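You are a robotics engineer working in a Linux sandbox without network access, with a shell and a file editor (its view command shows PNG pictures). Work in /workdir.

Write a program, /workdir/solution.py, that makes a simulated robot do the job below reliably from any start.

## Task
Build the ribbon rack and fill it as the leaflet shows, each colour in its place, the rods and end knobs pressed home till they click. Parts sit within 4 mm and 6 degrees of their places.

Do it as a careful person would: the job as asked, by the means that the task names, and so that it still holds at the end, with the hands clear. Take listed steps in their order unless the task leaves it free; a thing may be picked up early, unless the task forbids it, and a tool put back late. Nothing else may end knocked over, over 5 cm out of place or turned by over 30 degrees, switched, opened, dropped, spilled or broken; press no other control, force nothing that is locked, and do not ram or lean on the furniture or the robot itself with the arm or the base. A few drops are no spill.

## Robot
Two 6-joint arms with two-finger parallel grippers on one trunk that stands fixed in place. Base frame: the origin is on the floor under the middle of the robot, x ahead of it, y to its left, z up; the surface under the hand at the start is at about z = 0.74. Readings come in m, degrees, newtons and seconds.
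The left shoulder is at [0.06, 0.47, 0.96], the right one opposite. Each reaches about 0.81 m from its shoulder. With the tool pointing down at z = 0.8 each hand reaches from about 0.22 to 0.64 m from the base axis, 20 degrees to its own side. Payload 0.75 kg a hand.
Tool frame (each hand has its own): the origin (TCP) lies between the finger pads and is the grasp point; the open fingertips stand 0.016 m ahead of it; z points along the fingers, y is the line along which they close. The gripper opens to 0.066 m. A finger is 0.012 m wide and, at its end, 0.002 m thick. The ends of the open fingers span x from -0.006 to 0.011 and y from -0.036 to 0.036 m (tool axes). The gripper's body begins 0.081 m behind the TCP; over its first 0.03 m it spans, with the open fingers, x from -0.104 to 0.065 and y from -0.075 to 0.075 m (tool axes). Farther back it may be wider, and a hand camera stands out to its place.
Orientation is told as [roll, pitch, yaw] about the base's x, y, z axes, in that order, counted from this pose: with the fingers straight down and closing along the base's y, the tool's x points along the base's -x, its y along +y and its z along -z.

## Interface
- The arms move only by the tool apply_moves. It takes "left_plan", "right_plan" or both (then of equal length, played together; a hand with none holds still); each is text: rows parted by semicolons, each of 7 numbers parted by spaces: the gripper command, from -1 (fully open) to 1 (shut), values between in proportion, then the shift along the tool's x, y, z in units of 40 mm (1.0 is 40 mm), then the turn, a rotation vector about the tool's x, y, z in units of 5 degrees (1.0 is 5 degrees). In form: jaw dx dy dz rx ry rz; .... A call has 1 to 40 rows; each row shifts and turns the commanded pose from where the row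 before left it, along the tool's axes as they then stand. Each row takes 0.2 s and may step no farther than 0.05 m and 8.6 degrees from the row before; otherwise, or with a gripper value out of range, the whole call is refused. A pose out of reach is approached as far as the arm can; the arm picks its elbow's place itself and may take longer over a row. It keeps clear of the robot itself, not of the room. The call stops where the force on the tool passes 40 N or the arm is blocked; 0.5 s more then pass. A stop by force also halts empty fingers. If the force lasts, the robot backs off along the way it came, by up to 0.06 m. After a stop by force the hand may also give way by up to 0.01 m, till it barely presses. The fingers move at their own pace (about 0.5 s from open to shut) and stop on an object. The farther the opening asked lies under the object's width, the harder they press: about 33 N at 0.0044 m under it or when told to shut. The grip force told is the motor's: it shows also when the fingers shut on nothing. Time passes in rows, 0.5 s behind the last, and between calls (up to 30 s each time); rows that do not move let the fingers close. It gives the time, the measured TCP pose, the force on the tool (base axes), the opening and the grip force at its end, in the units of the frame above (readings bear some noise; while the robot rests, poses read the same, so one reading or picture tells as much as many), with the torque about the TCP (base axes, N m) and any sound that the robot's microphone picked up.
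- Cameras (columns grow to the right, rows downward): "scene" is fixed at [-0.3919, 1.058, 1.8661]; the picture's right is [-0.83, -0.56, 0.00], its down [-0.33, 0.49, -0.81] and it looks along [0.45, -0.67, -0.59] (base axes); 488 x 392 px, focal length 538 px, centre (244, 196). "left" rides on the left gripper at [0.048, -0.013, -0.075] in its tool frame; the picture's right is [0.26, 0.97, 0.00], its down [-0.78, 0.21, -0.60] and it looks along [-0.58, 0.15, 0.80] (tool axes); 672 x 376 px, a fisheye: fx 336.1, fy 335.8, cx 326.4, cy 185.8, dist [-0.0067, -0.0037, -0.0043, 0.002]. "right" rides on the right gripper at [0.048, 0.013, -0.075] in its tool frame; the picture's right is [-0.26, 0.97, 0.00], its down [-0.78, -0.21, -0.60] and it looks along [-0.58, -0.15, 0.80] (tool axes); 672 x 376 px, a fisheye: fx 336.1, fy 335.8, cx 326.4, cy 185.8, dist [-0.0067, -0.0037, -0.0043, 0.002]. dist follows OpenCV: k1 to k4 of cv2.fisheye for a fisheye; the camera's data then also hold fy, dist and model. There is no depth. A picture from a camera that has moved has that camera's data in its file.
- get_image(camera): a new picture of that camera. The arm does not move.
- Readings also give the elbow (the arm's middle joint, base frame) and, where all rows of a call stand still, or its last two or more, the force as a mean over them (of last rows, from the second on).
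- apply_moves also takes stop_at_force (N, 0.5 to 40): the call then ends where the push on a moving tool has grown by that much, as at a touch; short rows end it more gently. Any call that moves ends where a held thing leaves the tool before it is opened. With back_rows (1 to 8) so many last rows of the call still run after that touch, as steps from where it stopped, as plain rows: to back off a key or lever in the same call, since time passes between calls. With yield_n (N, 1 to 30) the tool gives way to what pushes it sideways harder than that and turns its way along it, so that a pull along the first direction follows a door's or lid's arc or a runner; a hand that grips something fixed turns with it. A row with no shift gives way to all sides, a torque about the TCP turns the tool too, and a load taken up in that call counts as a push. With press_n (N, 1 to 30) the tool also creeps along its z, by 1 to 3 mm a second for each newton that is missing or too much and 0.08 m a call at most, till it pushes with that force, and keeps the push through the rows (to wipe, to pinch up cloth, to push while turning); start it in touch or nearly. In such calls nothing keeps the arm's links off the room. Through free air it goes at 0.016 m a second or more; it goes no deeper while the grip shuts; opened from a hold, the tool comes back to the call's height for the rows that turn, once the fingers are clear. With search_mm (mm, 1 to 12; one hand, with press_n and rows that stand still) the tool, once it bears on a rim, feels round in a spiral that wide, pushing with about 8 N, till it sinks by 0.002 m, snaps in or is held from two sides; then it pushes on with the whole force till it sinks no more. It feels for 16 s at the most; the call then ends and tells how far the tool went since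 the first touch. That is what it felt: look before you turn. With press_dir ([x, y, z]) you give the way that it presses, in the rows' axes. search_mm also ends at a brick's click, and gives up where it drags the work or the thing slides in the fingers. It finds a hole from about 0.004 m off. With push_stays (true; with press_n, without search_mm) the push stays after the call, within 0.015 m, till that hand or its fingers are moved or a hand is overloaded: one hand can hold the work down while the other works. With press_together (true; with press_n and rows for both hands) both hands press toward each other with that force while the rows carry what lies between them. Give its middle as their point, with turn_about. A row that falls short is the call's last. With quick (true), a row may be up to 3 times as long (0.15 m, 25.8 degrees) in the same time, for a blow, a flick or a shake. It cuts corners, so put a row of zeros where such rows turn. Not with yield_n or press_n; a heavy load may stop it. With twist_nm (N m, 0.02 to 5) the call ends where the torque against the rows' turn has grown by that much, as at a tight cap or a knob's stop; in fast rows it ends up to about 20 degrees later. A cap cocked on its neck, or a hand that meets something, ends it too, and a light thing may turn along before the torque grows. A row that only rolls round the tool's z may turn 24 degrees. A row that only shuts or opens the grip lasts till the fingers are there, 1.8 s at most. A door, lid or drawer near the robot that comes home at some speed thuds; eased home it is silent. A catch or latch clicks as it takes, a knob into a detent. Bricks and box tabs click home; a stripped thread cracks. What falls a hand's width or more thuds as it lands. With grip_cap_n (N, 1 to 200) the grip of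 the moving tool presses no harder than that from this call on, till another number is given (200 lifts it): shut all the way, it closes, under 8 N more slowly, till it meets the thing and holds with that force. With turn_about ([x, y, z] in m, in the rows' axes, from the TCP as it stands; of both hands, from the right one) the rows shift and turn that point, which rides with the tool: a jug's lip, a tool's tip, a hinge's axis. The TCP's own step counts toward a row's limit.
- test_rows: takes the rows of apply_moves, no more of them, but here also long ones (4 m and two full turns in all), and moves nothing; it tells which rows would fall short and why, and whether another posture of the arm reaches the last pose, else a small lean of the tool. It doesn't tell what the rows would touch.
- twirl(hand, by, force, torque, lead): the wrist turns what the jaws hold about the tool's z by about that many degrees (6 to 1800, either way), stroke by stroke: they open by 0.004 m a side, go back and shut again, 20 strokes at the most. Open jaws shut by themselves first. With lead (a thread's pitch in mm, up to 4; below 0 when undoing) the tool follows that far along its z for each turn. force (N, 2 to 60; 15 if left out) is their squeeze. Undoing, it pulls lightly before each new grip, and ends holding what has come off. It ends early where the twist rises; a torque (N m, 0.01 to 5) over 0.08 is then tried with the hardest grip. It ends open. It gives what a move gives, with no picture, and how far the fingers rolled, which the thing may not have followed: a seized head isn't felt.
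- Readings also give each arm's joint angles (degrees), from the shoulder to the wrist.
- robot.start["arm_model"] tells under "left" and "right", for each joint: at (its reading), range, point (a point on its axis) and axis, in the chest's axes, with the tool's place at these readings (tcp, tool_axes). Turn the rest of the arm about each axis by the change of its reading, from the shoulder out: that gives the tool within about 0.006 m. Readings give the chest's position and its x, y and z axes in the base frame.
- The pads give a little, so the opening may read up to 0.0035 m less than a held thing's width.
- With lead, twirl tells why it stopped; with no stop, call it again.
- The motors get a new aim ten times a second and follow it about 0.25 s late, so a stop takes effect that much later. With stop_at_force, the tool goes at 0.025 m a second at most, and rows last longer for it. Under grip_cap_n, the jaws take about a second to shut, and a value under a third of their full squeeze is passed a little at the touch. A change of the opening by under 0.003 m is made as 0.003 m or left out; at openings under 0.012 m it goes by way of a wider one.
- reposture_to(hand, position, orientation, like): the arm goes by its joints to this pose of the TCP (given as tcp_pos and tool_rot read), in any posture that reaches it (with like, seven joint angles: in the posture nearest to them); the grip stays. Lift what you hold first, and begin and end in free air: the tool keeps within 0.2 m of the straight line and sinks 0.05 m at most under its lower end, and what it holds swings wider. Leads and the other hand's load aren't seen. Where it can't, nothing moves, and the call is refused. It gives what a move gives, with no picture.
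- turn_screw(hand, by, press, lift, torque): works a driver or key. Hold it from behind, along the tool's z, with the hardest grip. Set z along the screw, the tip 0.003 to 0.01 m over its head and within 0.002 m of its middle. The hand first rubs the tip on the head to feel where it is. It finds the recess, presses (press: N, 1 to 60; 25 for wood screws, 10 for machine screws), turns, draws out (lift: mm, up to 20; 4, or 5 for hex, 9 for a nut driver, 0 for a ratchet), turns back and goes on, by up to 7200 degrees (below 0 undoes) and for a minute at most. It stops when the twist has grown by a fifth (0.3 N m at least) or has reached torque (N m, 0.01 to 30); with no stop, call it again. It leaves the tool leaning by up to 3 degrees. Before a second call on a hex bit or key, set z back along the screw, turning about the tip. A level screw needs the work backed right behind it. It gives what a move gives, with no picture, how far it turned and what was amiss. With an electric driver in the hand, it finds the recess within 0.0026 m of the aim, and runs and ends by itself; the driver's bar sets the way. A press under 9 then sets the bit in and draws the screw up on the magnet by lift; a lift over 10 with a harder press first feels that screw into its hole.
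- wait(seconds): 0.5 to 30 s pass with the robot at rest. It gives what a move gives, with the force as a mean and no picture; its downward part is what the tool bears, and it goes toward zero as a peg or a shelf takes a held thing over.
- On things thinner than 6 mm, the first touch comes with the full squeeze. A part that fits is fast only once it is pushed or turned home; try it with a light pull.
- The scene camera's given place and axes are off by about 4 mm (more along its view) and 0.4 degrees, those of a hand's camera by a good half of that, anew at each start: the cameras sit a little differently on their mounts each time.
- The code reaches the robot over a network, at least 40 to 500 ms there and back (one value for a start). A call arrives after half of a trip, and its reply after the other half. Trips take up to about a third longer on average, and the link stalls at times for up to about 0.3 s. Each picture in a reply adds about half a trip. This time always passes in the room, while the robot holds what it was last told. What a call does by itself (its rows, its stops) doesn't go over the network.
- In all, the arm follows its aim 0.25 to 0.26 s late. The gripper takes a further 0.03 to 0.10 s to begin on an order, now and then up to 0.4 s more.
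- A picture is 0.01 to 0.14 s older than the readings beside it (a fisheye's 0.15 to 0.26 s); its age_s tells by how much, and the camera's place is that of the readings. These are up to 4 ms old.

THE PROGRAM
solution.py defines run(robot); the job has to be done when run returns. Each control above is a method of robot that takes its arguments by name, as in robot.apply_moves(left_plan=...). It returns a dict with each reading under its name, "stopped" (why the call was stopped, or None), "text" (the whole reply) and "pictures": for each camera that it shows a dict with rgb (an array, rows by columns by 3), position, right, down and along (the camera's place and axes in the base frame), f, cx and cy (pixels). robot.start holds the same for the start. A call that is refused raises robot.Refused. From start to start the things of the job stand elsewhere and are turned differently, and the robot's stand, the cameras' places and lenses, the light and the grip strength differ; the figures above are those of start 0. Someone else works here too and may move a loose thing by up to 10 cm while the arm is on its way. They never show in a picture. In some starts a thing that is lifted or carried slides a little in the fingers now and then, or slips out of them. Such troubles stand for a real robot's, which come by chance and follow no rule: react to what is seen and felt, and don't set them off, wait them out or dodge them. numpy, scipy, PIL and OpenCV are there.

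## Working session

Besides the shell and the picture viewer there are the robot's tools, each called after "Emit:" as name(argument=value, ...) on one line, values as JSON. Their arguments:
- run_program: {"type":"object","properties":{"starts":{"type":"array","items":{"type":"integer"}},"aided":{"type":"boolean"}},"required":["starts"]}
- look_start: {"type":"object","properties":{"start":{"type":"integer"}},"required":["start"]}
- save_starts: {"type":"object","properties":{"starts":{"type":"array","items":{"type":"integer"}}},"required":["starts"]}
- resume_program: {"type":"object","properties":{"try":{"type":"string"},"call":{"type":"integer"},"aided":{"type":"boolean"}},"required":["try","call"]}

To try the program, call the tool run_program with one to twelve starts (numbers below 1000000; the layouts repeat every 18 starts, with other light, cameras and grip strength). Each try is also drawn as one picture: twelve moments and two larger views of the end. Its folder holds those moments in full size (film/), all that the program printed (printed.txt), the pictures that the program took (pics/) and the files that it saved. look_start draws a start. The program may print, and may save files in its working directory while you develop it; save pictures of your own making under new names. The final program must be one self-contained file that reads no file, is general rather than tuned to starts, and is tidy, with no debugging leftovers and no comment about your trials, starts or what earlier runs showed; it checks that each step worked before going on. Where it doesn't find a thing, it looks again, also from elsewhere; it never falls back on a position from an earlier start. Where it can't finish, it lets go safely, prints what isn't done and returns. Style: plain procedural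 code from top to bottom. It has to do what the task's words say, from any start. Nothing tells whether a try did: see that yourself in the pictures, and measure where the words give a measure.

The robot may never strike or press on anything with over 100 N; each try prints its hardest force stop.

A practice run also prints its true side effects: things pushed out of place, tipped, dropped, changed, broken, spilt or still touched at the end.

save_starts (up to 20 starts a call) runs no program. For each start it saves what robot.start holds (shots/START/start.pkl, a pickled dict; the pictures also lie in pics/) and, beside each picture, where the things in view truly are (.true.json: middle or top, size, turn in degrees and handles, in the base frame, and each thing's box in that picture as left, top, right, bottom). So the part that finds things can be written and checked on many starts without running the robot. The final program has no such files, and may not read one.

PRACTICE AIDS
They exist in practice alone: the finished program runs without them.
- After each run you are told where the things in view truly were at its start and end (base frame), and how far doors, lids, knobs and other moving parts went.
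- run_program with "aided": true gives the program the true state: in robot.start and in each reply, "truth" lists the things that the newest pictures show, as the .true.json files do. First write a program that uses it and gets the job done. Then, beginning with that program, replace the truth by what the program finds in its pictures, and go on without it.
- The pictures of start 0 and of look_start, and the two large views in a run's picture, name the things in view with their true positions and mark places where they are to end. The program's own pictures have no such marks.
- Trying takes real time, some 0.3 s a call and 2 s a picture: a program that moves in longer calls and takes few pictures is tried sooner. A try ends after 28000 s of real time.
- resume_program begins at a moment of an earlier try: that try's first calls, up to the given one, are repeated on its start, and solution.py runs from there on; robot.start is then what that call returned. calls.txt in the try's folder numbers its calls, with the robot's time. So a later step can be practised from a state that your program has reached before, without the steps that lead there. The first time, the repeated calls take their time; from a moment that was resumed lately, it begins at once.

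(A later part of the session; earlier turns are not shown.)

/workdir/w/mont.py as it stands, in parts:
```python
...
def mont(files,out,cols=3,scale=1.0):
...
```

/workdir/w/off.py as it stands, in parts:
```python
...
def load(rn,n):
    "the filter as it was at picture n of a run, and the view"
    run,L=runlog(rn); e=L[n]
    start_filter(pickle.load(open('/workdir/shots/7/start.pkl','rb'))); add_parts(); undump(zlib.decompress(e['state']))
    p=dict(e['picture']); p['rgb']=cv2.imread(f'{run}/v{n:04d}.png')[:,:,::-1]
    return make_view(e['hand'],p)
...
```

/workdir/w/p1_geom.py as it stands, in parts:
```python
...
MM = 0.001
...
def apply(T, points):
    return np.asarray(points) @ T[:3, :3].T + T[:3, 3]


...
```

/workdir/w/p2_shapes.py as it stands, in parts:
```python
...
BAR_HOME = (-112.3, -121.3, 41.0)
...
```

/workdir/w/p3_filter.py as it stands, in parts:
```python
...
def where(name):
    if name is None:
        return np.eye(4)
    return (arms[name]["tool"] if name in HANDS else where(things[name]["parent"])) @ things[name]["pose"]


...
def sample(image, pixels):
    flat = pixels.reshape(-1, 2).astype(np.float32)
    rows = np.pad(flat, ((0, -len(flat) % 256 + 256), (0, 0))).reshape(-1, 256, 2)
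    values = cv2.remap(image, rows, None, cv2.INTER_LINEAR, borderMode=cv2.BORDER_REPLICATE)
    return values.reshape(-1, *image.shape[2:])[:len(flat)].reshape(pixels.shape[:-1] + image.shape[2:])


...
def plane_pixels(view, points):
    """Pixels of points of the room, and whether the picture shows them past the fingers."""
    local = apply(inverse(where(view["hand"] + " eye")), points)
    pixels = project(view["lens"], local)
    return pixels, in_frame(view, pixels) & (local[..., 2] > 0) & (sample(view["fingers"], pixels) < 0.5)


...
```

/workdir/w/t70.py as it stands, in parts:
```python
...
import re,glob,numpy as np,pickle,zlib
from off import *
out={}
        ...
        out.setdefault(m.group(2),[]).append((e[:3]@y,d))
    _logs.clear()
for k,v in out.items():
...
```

```bash
cd /workdir/w; sed -i 's/    _logs.clear()/    off._logs.clear()/; s/^from off import \*/from off import *\nimport off/' t70.py; python3 t70.py; grep -A8 "step left rod 2" ../runs/052_start364/log.txt | cut -c1-150;  grep -A8 "step left rod 1" ../runs/041_start338/log.txt | cut -c1-150
```

```text
upright 12 lateral err rms 0.58 max 1.11 hand shift rms 0.45 max 0.82
rod 36 lateral err rms 0.78 max 2.17 hand shift rms 0.87 max 1.90
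spool 144 lateral err rms 0.81 max 3.90 hand shift rms 0.54 max 1.61
knob 36 lateral err rms 0.64 max 2.13 hand shift rms 0.52 max 1.22
bar 11 lateral err rms 0.73 max 1.83 hand shift rms 0.29 max 0.41
step left rod 2 merit 0.62 G [ -0.  -0.   7. 110. 110. -30.] q [   6.   50.   74.   36.   58. -103.]
  #110 l t168 n11 at [574. 345. 827.] err [ 0.5  0.5  1.6  0.3  0.  -0.2] F [-8.0, -0.2, 1.2] gap 38.0 g 0.0
  #111 l see mat:98/1.00 tray:17/0.94 base:8/0.75 bar:32/0.66 up:29/1.00 rod2:83/0.98 rod3:61/0.90 knob1:39/0.90 knob2:24/0.92 s9:30/0.80 s10:12/0.67 
  #112 l t169 n3 at [574. 322. 790.] err [-0.1 -1.2 -0.1  0.1 -0.  -0.4] F [0.8, 0.8, 1.1] gap 38.0 g 0.0
  #113 l see mat:92/1.00 tray:22/1.00 base:4/0.75 up:27/1.00 rod2:81/0.95 rod3:37/0.84 knob1:42/0.88 knob2:10/0.80 s9:32/0.72 s10:12/0.50 s11:12/0.67 
  #114 l t171 n3 at [576. 310. 772.] err [ 2.3 -0.5  2.1 -0.  -0.6  0.1] F [-1.8, 0.9, 0.9] gap 38.0 g 0.0
  #115 l t173 n0 at [576. 310. 771.] err  F [-7.7, 0.6, 1.8] gap 20.4 g 32.8
  #116 l t175 n4 at [576. 310. 810.] err [ 0.1 -0.3 -1.  -0.2  0.1  0. ] F [-0.4, 0.3, -3.2] gap 20.4 g 33.2
step right rod 2 merit 0.64 G [ -9. -25.  -0. -86.  31. -31.] q [  43.   22.   80.   37.   52. -132.]
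step left rod 1 merit 0.81 G [ -2.  -1.  10. 116. 113.  -5.] q [   2.   38.   93.   22.   39. -100.]
  #124 l t198 n20 at [544. 421. 833.] err [ 0.3 -0.2 -0.8 -0.   0.3 -0.2] F [2.5, -1.0, 2.3] gap 38.7 g 0.0
  #125 l see mat:72/0.97 tray:10/1.00 bar:12/0.92 rod1:93/0.97 rod2:50/0.98 rod3:63/0.97 knob1:34/0.85 knob2:14/0.93 s9:21/1.00 s10:6/0.50 s11:6/0.83
  #126 l t200 n3 at [551. 411. 794.] err [ 0.1 -0.8 -1.2  0.2  0.  -0.1] F [-6.1, 0.4, 2.0] gap 38.7 g 0.0
  #127 l see mat:91/0.96 tray:9/1.00 rod1:110/0.95 rod2:41/0.98 rod3:49/0.90 s9:14/1.00
  #128 l t202 n3 at [556. 405. 772.] err [ 0.1 -0.4 -0.1  0.   0.1 -0.1] F [-6.0, -0.1, 1.5] gap 38.7 g 0.1
  #129 l t204 n0 at [557. 405. 772.] err  F [-7.4, 0.2, 0.7] gap 20.3 g 23.6
  #130 l t206 n4 at [557. 406. 812.] err [-0.2  0.7  0.1  0.1 -0.2  0.3] F [-1.1, 0.4, -2.9] gap 20.3 g 24.1
step right rod 1 merit 0.55 G [  9. -21.  -2.  40. -87. -96.] q [ 39.  21. 102.  96.  49. -31.]
```

```bash
cd /workdir/w; cat > t71.py <<'E'
from off import *
ims=[]
for rn,n in (('052_start366',554),('052_start366',546),('052_start364',572),('052_start365',21)):
    try: v=load(rn,n)
    except Exception as e: print(rn,n,e); continue
    M=where('mat'); xs=np.arange(-150,-75,0.2); ys=np.arange(-200,-40,0.2)
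    g=np.stack(np.broadcast_arrays(xs[:,None],ys[None,:],18.5),-1)*MM
    px,sh=plane_pixels(v,apply(M,g.reshape(-1,3)).reshape(g.shape))
    im=np.clip(sample(v['image'],px)*sh[...,None]*1.8,0,255).astype(np.uint8)[:,:,::-1].copy()
    for s in (-1,1): cv2.circle(im,(int((BAR_HOME[1]+50*s+200)*5),int((BAR_HOME[0]+150)*5)),14,(0,0,255),1)
    ims.append(im)
mont(ims,'a.png',2,1)
E
python3 t71.py
```

```text
(no output)
```

View /workdir/w/a.png

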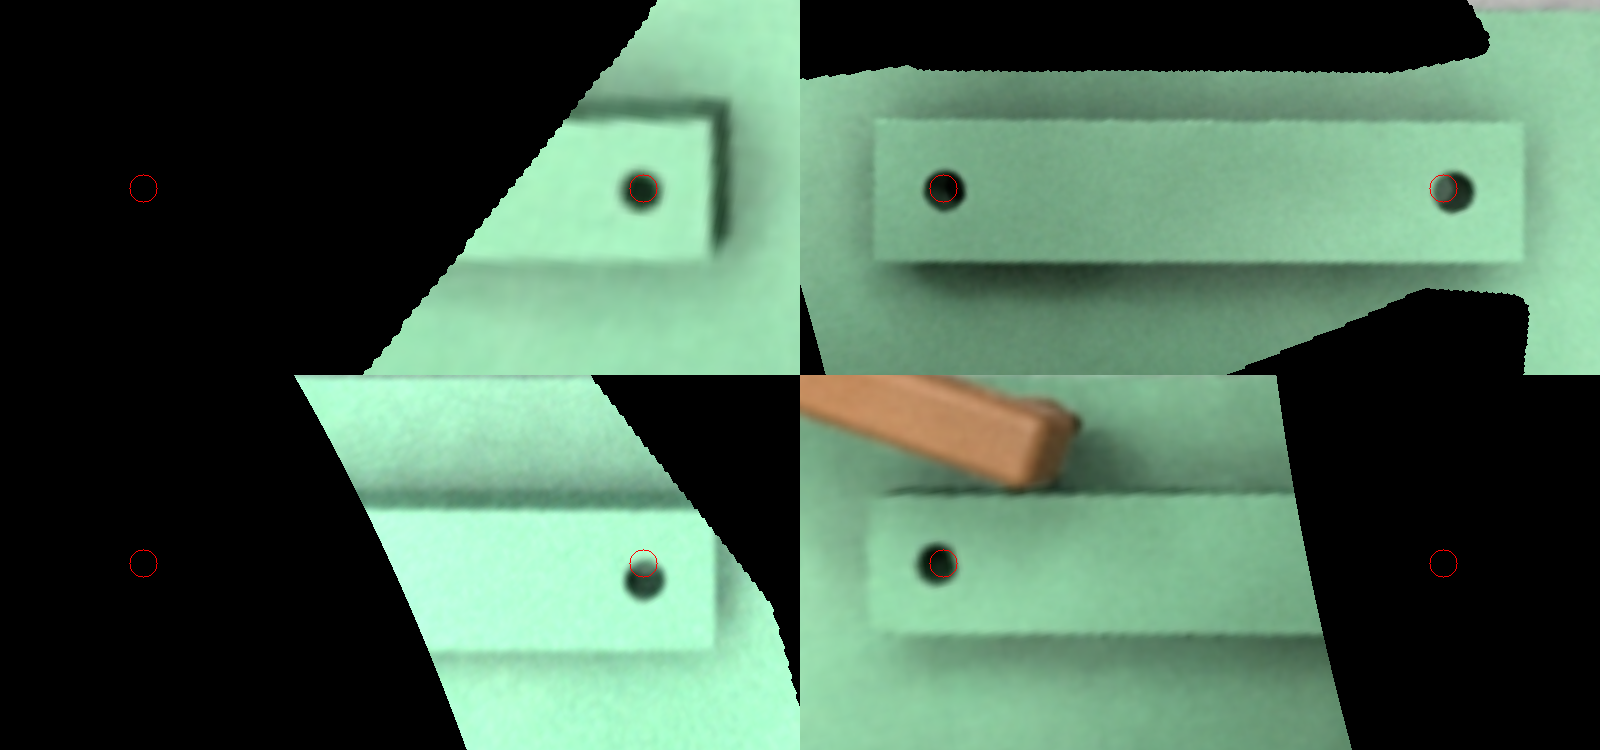

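```bash
cd /workdir/w; wc -l p*.py; cat p9_main.py
```

```text
   142 p1_geom.py
   195 p2_shapes.py
   537 p3_filter.py
   330 p4_find.py
   205 p5_move.py
   166 p6_plan.py
   189 p7_grasp.py
   254 p8_job.py
   464 p9_main.py
    13 plot.py
  2495 total


# ---------------------------------------------------------------- picking parts up

places = {}      # for each part, in the leaflet's order: what it goes on, its pose there, the way in, how many mm it goes in


def list_places():
    places.clear()
    places["upright"] = "base", shift(SLOT_X, SLOT_Y, 0.5), -Z, TENON
    for rod, (x, z) in zip(RODS, ROD_HOLES):
        places[rod] = "upright", shift(x, -UPRIGHT_HALF, z), Y, PEG
    for rod, end, colours in zip(RODS, ROD_ENDS, LEAFLET):
        for k, colour in enumerate(colours):
            name = next(name for name in SPOOLS if things[name]["shape"]["colour"] == colour and name not in places)
            face = COLLAR + 2 + SPOOL_WIDTH * k
            places[name] = rod, shift(0, -face - SPOOL_WIDTH / 2, 0), Y, end - face
    for rod, end, knob in zip(RODS, ROD_ENDS, KNOBS):
        places[knob] = rod, shift(0, -end, 0), Y, KNOB_HALF
    places["bar"] = "base", shift(BAR_X, BAR_Y, BAR_SHOULDER), -Z, BAR_FOOT - BAR_SHOULDER


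def place_of(name, out=0, aside=(0, 0, 0)):
    """A part's place in the room, some mm out along its way in."""
    parent, seat, way, _ = places[name]
    return where(parent) @ seat @ shift(*(aside - way * out))


def short_by(name):
    """How many mm a part still has to go in."""
    return -(inverse(place_of(name)) @ where(name))[:3, 3] @ places[name][2] / MM


def aim_at(hand, name, out, aside=(0, 0, 0)):
    return place_of(name, out, aside) @ on(name, hand)


def check_hold(hands, name, also=()):
    """Lets some hands look how a part lies in the fingers."""
    unsettle(name, 1.5, 1.5)
    marks = follow([snap(hand) for hand in hands], [name, *also])
    if not seen(marks, name, 0.55, 8):
        raise Trouble(f"the {name} does not lie in the fingers as it did")
    return marks


def let_go(hand, back=50):
    arms[hand]["weight"] = 0
    grip(hand, min(OPEN, arms[hand]["gap"] + RELEASE + MM), 2)
    move(hand, where(hand) @ shift(0, 0, -back), 15)


def close_in(hand, name, way, counted):
    """From before a grasp: looks, moves in, shuts the fingers and lets the part ride on the hand."""
    G, planned, giver = way["grasp"], where(name), [OTHER[hand]] * (held_by(OTHER[hand]) == name)
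    for back in (24, 0):
        for loose in giver + [root(name)]:
            unsettle(loose, 1.5, 0.5)
        view = snap(hand)
        found = seen(follow([view], giver + [name]), name, 0.75 if giver else 0.5 if name in KNOBS else 0.6, 8)
        if found and name in KNOBS:
            tell_ends(view, name)
        distance, angle = apart(planned, where(name))
        if not found or distance > 0.02 or angle > 15:
            raise Trouble(f"the {name} is not where it was")
        move(hand, where(name) @ G @ shift(0, 0, -back), 20 if back else 10)
    grip(hand, 0, 4)
    if abs(arms[hand]["gap"] - way["width"] + MM) > 3 * MM:
        grip(hand, way["opening"])
        move(hand, where(hand) @ shift(0, 0, -50), 15)
        raise Trouble(f"the {name} is not between the fingers")
    unsettle(root(name), 1.5, 0.5)
    off = to_twist(on(hand, name) @ G) * [1, 0, 1, 0, 1, 0]
    A = adjoint(counted)
    put(name, hand, from_twist(off) @ inverse(counted), A @ spread([1, 0.15, 1], [0.4, 1.5, 0.4]) @ A.T)
    arms[hand]["weight"] = 2.5 * (name == "upright")


def on_its_way(name):
    """Whether a part sits on its rod or in its hole, be it short of its place."""
    _, _, way, depth = places[name]
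    aside = np.cross((inverse(place_of(name)) @ where(name))[:3, 3], way)
    return np.linalg.norm(aside) < 12 * MM and -12 < short_by(name) < depth + 5


def drawn_out(hand, name):
    """The tool's pose at which the part that it holds is clear of its rod or hole."""
    _, _, way, depth = places[name]
    return moved(where(hand), -place_of(name)[:3, :3] @ way * (depth + 14 - short_by(name)) * MM)


def put_back(hand, name, why):
    """Sets a part down where a hand has just taken it, and gives up this try."""
    T = things[name]["taken at"]
    move(hand, moved(where(hand), T[:3, 3] - where(name)[:3, 3]), 8, free=False)
    put(name, None, T, spread(2, 2))
    let_go(hand)
    raise Trouble(f"the {name} {why}")


def lift(hand, name):
    """Lifts a part that has just been gripped, or draws it off its rod or out of its hole. Leaves it if it is caught."""
    here, things[name]["taken at"] = where(hand), where(name)
    goal = drawn_out(hand, name) if on_its_way(name) else raised(hand, here, here[2, 3] + 0.04)
    move(hand, goal, 5 if on_its_way(name) else 12, free=False)
    if apart(where(hand), goal)[0] > 9 * MM:
        put_back(hand, name, "is caught")


def check_lifted(hand, name):
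    """Looks at a part before it is carried off. One that has sunk in the fingers is lifted again, or put back
    if it is nearly down."""
    check_hold([hand], name)
    rise = apart(where(name), things[name]["taken at"])[0]
    if rise < 13 * MM:
        put_back(hand, name, "has sunk in the fingers")
    if rise < 30 * MM:
        move(hand, moved(where(hand), Z * (0.04 - rise)), 12, free=False)


def take(hand, name, way, counted, meet):
    """One step of a plan: a hand takes a part from where it lies, or from the other hand at a meeting pose."""
    other, before = OTHER[hand], way["grasp"] @ shift(0, 0, -65)
    log("step", hand, name, "merit", round(way["merit"], 2), "G", tw(way["grasp"]).round(), "q", joints_for(hand, (where(name) if meet is None else meet) @ way["grasp"]).round())
    if things[name]["parent"] == hand:
        put(name, hand, inverse(counted), adjoint(counted) @ spread(1, 1) @ adjoint(counted).T)
    elif meet is None:
        clear_way(hand, where(name) @ way["grasp"])
        travel({hand: where(name) @ before}, {hand: way["opening"]})
        close_in(hand, name, way, counted)
        lift(hand, name)
    else:
        travel({hand: meet @ before}, {hand: way["opening"]})
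        travel({other: meet @ on(name, other)})
        check_hold([other], name)
        close_in(hand, name, way, counted)
        let_go(other)


def put_down(hand, poses):
    """Sets what a hand holds on the table, at the first of some poses or else as it is held."""
    name = held_by(hand)
    if poses:
        T = poses[0] @ on(name, hand)
    else:
        around, points = obstacles(hand), hand_points(hand, arms[hand]["gap"], True)
        spots = [world["middle"] + [x, y, 0] for x in np.arange(-0.13, 0.14, 0.04) for y in np.arange(-0.52, 0.53, 0.04)]
        poses = [tool_pose(spot, bearing(hand, spot), 15) for spot in spots]
        poses = [moved(T, Z * (TABLE - apply(T, points)[:, 2].min())) for T in poses]
        T = max(poses, key=lambda T: min(clearance(apply(T, points), around, 0.05, 0), ease(hand, T) / 600))
    clear_way(hand, T)
    travel({hand: moved(T, Z * 0.03)})
    move(hand, moved(T, -Z * MM), 5, free=False)
    hand_over(name, None)
    loosen(name, spread(2, 3))
    let_go(hand)


def fetch(name, hands):
    """Gets a part into one of these hands, held so that it can be put in its place. Gives that hand. A knob
    that is held by the wrong end stays so when it is passed over, so it is laid down and taken anew."""
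    goals = [place_of(name), place_of(name, places[name][3] + 35)]
    for _ in range(5):
        steps, ready = plan_carry(name, goals, hands)
        holder = things[name]["parent"]
        if not ready and name in KNOBS and holder in HANDS:
            rest = next((T for T in resting_poses(holder)[:10] if plan_carry(name, goals, hands, T)[1]), None)
            if rest is not None:
                put_down(holder, [rest])
                locate(name)
                continue
        if not steps:
            break
        for hand, way, counted, meet in steps:
            take(hand, name, way, counted, meet)
        if ready:
            return hand
        check_hold([hand], name)
    if things[name]["parent"] in HANDS:
        put_down(things[name]["parent"], resting_poses(things[name]["parent"]))
    raise Trouble(f"there is no way to hold the {name} for its place")


# ---------------------------------------------------------------- putting parts in

NUDGES = [(0, 0), (0, 0), (-1.2, 0), (0, -1.2), (0, 1.2), (1.2, 0)]
PRESSED = RODS + KNOBS


def look_at_rack(hand, name="base"):
    unsettle("base", 1.5, 0.5)
    marks = look(hand, [name])
    if agreement(marks, "base")[1] < 0.65:
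        raise Trouble("the rack is not where it was")
    return marks


def post_watcher(hand, name):
    """Brings the other hand to where it sees a held part's place from the side."""
    parent, seat, _, depth = places[name]
    other, tools = OTHER[hand], [aim_at(hand, name, out) for out in (0, depth + 35, depth + 70)]
    spot, distance, azimuth = place_of(name)[:3, 3], 0.2, 0
    if parent == "base":
        spot, distance, azimuth = apply(where("base"), seat[:3, 3] * [1, 1, 0]), 0.25, 75 * SIDE[other]
    T = plan_gaze(other, spot, distance, heading(where("base")) + azimuth, 55, tools)
    clear_way(other, T)
    travel({other: T}, {other: OPEN})
    look_at_rack(other)


def watch(hand, name):
    """Looks at a held part and at the rack; both hands do, unless it is a spool."""
    unsettle("base", 1, 0.3)
    if name != "upright":
        relax("upright", places["upright"][1], 0.75, spread([0.3, 0.3, 0.2], [0.8, 0.1, 0.25]))
    parent = places[name][0]
    if parent in RODS:
        relax(parent, places[parent][1], 0.75, spread([0.15, 0.3, 0.15], [0.6, 0, 0.6]))
    if agreement(check_hold([hand] if name in SPOOLS else [OTHER[hand], hand], name, ["base"]), "base")[1] < 0.65:
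        raise Trouble("the rack is not where it was")


def line_up(hand, name, out, aside):
    for _ in range(4):
        move(hand, aim_at(hand, name, out, aside), 10)
        watch(hand, name)
        distance, angle = apart(where(hand), aim_at(hand, name, out, aside))
        if distance < 3.5 * MM and angle < 2.5:
            return
    raise Trouble(f"the {name} does not line up with its place")


def yielding(hand, name):
    """The arm gives more in some directions than in others. Gives how far aside a hand has to aim, for each mm
    that it aims ahead, to push a part straight in."""
    T, way = place_of(name), places[name][2]
    J = joint_twists(hand, joints_for(hand, aim_at(hand, name, 0)))
    J = T[:3, :3].T @ (J[:3] - skew(T[:3, 3]) @ J[3:])
    give = J @ (way @ J / STIFFNESS)
    return give / (give @ way) - way


def wiggle(hand, name):
    """Works a part that has caught some mm further in, by a straight push with small circles."""
    aside = yielding(hand, name)
    aside *= min(4, 3.5 / np.linalg.norm(aside))
    circles = [turn(places[name][2], angle) @ unit(aside) * 1.5 for angle in range(0, 720, 60)]
    drive({hand: [aim_at(hand, name, short_by(name) - 4, aside + off) for off in circles + [0, -aside / 3]]}, free=False)
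    watch(hand, name)
    log("   wiggled", name, aside.round(1), tw(inverse(place_of(name)) @ where(name)).round(1))


def enter(hand, name):
    """Brings a held part past the rim at which it could catch. A close fit is aimed a little to the side from
    which the part slides toward its hole when it touches."""
    _, _, way, depth = places[name]
    rim = depth - TIP * (name in SPOOLS)
    for u, v in NUDGES:
        aside = u * X + v * np.cross(X, way) + (name not in SPOOLS) * unit(yielding(hand, name))
        line_up(hand, name, depth + 7, aside)
        log("   lined up", name, aside.round(1), tw(inverse(place_of(name, depth + 7, aside)) @ where(name)).round(1), "hold", tw(on(hand, name)).round(1))
        for deep, enough in ((8, 4),) if name in SPOOLS else ((4.5, 1.5), (8.5, 4.5)):
            move(hand, aim_at(hand, name, rim - deep, aside * (deep < 8.5)), 3, free=False)
            watch(hand, name)
            log("   entered", name, deep, round(rim - short_by(name), 1), tw(inverse(place_of(name)) @ where(name)).round(1))
            if short_by(name) > rim - enough - 1:
                wiggle(hand, name)
            if short_by(name) > rim - enough:
                break
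        else:
            return
        move(hand, drawn_out(hand, name), 5, free=False)
    raise Trouble(f"the {name} catches at its place")


def brace_at(off):
    return where("upright") @ shift(0, off, 0) @ world["brace"]


def steady(name, G):
    """Sets the left hand's shut fingertips behind the upright, in line with a part that the right hand will
    press with its tool at G."""
    parent, seat = places[name][:2]
    world["brace"] = plan_brace((seat if parent == "upright" else places[parent][1])[:3, 3], place_of(name) @ G)
    log("   brace", tw(world["brace"]).round())
    travel({"left": brace_at(30)}, {"left": 0})
    for off in (7, 1):
        look_at_rack("left")
        move("left", brace_at(off), 10, free=off > 1)


def press(name, G, most):
    """Presses a rod or a knob home against the left hand, harder and harder, till it clicks."""
    axis = where("upright")[:3, 1]
    try:
        for force in range(4, most + 1, 4):
            if world["clicked"]:
                break
            push_with("left", -axis * (force + 4), apply(where("left"), [0.004, 0, 0.0157]))
            push_with("right", axis * force, place_of(name)[:3, 3])
            drive({"left": [brace_at(0)], "right": [place_of(name) @ G]}, free=False)
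            log("   push", force, "short", tw(inverse(place_of(name)) @ where("right") @ inverse(G)).round(1))
    except Trouble as trouble:
        print(f"{name}: {trouble}")
    for hand in HANDS:
        push_with(hand)
    drive({"left": [brace_at(2)], "right": [where("right")]}, free=False)
    things[name]["fast"] = world["clicked"]


def shove(name):
    """Presses a knob that sits on its rod home with the right hand's shut fingertips."""
    ways = [style((0, -KNOB_HALF - 6, 0), 90, lean, 11, 0, 0, play=0) for lean in (35, 45, 55)]
    G = max(grasp_options("right", name, [place_of(name, -5)], ways), key=lambda way: way["merit"])["grasp"]
    world["clicked"] = False
    steady(name, G)
    travel({"right": place_of(name, 25) @ G}, {"right": 0})
    for out in (9, 3):
        look_at_rack("right")
        move("right", place_of(name, out) @ G, 8, free=out > 3)
    press(name, G, 32)
    move("right", place_of(name, 25) @ G, 10, free=False)


def take_as_placed(name):
    """Enters a part as lying in its place, give or take its play. A spool hangs a little low on its rod."""
    parent, seat = places[name][:2]
    if name in SPOOLS:
        put(name, parent, seat @ shift(0, 0, -1.8), spread([0.3, 1, 0.2], [1, 0, 1]))
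    else:
        put(name, parent, seat, spread([0.3, 1, 0.3], 1) if name in PRESSED else spread(1, 1))


def insert(name):
    """Takes a part to its place, puts it in and lets go."""
    parent, _, _, depth = places[name]
    hand = fetch(name, HANDS if name == "upright" else ["right"])
    mark("held " + name)
    if name in SPOOLS:
        clear_way(hand, aim_at(hand, name, 0))
    else:
        post_watcher(hand, name)
    if name == "upright":
        check_lifted(hand, name)
    travel({hand: aim_at(hand, name, depth + 35)})
    watch(hand, name)
    world["clicked"] = False
    try:
        enter(hand, name)
        if name in PRESSED:
            steady(name, on(name, hand))
            press(name, on(name, hand), 32 if name in RODS else 12)
            if name in RODS and not things[name]["fast"]:
                raise Trouble(f"the {name} has not clicked")
        else:
            move(hand, aim_at(hand, name, -2.5 * (parent == "base")), 8 if name in SPOOLS else 4, free=False)
            if name not in SPOOLS:
                watch(hand, name)
            log("   seated", name, tw(inverse(place_of(name)) @ where(name)).round(1))
            if short_by(name) > (3 if name in SPOOLS else 1.5):
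                wiggle(hand, name)
            if short_by(name) > 3 or not near_place(name, 6):
                raise Trouble(f"the {name} stops short of its place")
    except Trouble:
        if held_by(hand) and short_by(name) < depth + 5:
            move(hand, drawn_out(hand, name), 5, free=False)
        raise
    take_as_placed(name)
    let_go(hand)
    marks = look_at_rack(hand, name)
    log("   placed", name, "%d/%.2f" % support(marks.get(name, NO_MARKS)), tw(inverse(place_of(name)) @ where(name)).round(1), "base", tw(where("base")).round(1))
    if not seen(marks, name, 0.6, 8) or not in_place(name):
        raise Trouble(f"the {name} is not seen in its place")


def near_place(name, mm):
    T = inverse(place_of(name)) @ where(name)
    return np.linalg.norm(T[:3, 3]) < mm * MM and abs(T[1, 1]) > np.cos(6 * DEG)


def in_place(name):
    """Whether a part lies in its place, as far as is known."""
    return not lost(name) and root(name) == "base" and near_place(name, 4.5)


def done(name):
    return things[name].get("fast") if name in PRESSED else in_place(name)


def install(name):
    for attempt in range(6):
        try:
            if attempt:
                for hand in HANDS:
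                    make_room(hand)
                locate("base")
                if attempt > 1:
                    compare_arms(5)
                if things[name]["parent"] not in HANDS and not things[name].get("fast"):
                    locate(name, (-20, 0, 20)[attempt % 3])
            if not done(name) and not (name in KNOBS and in_place(name)):
                insert(name)
            if name in KNOBS and not done(name):
                shove(name)
            if not done(name):
                raise Trouble(f"the {name} has not clicked")
            if name in KNOBS:
                for held in family(places[name][0])[1:]:
                    take_as_placed(held)
            mark("done " + name)
            return
        except Trouble as trouble:
            print(f"{name}: {trouble}")
            log("TROUBLE", name, trouble)
    raise Trouble(f"the {name} would not go in")


# ---------------------------------------------------------------- the job

def inspect():
    """Looks at the rack from both sides. Gives the parts that are not in their places."""
    counts = {name: np.zeros(2) for name in places}
    for hand, azimuth in (("right", 50), ("left", -40)):
        make_room(OTHER[hand])
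        travel({hand: plan_gaze(hand, apply(where("base"), [0, 0.02, 0.05]), 0.3, azimuth, 45)}, {hand: OPEN})
        for name, marks in look_at_rack(hand).items():
            points, share = support(marks)
            counts[name] = counts.get(name, 0) + np.array([points, points * share])
    log("   inspect", {name: counts[name].round() for name in places})
    return [name for name in places if not done(name) or counts[name][1] < 0.4 * counts[name][0] - 4]


def build():
    survey()
    list_places()
    mark("surveyed")
    place_base()
    mark("based")
    for name in places:
        install(name)


def run(robot):
    start_arms(robot)
    add_parts()
    job()


def job():
    try:
        build()
        wrong = inspect()
    except (Trouble, world["robot"].Refused) as trouble:
        print(f"Given up: {trouble}.")
        log("GIVEN UP", trouble)
        wrong = [name for name in places if not done(name)] or ["the rack"]
    for hand in HANDS:
        try:
            if held_by(hand):
                put_down(hand, resting_poses(hand))
            make_room(hand)
        except (Trouble, world["robot"].Refused) as trouble:
            print(f"{hand} hand: {trouble}")
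    print("Not done: " + ", ".join(wrong) if wrong else "The rack is built and filled.")
```

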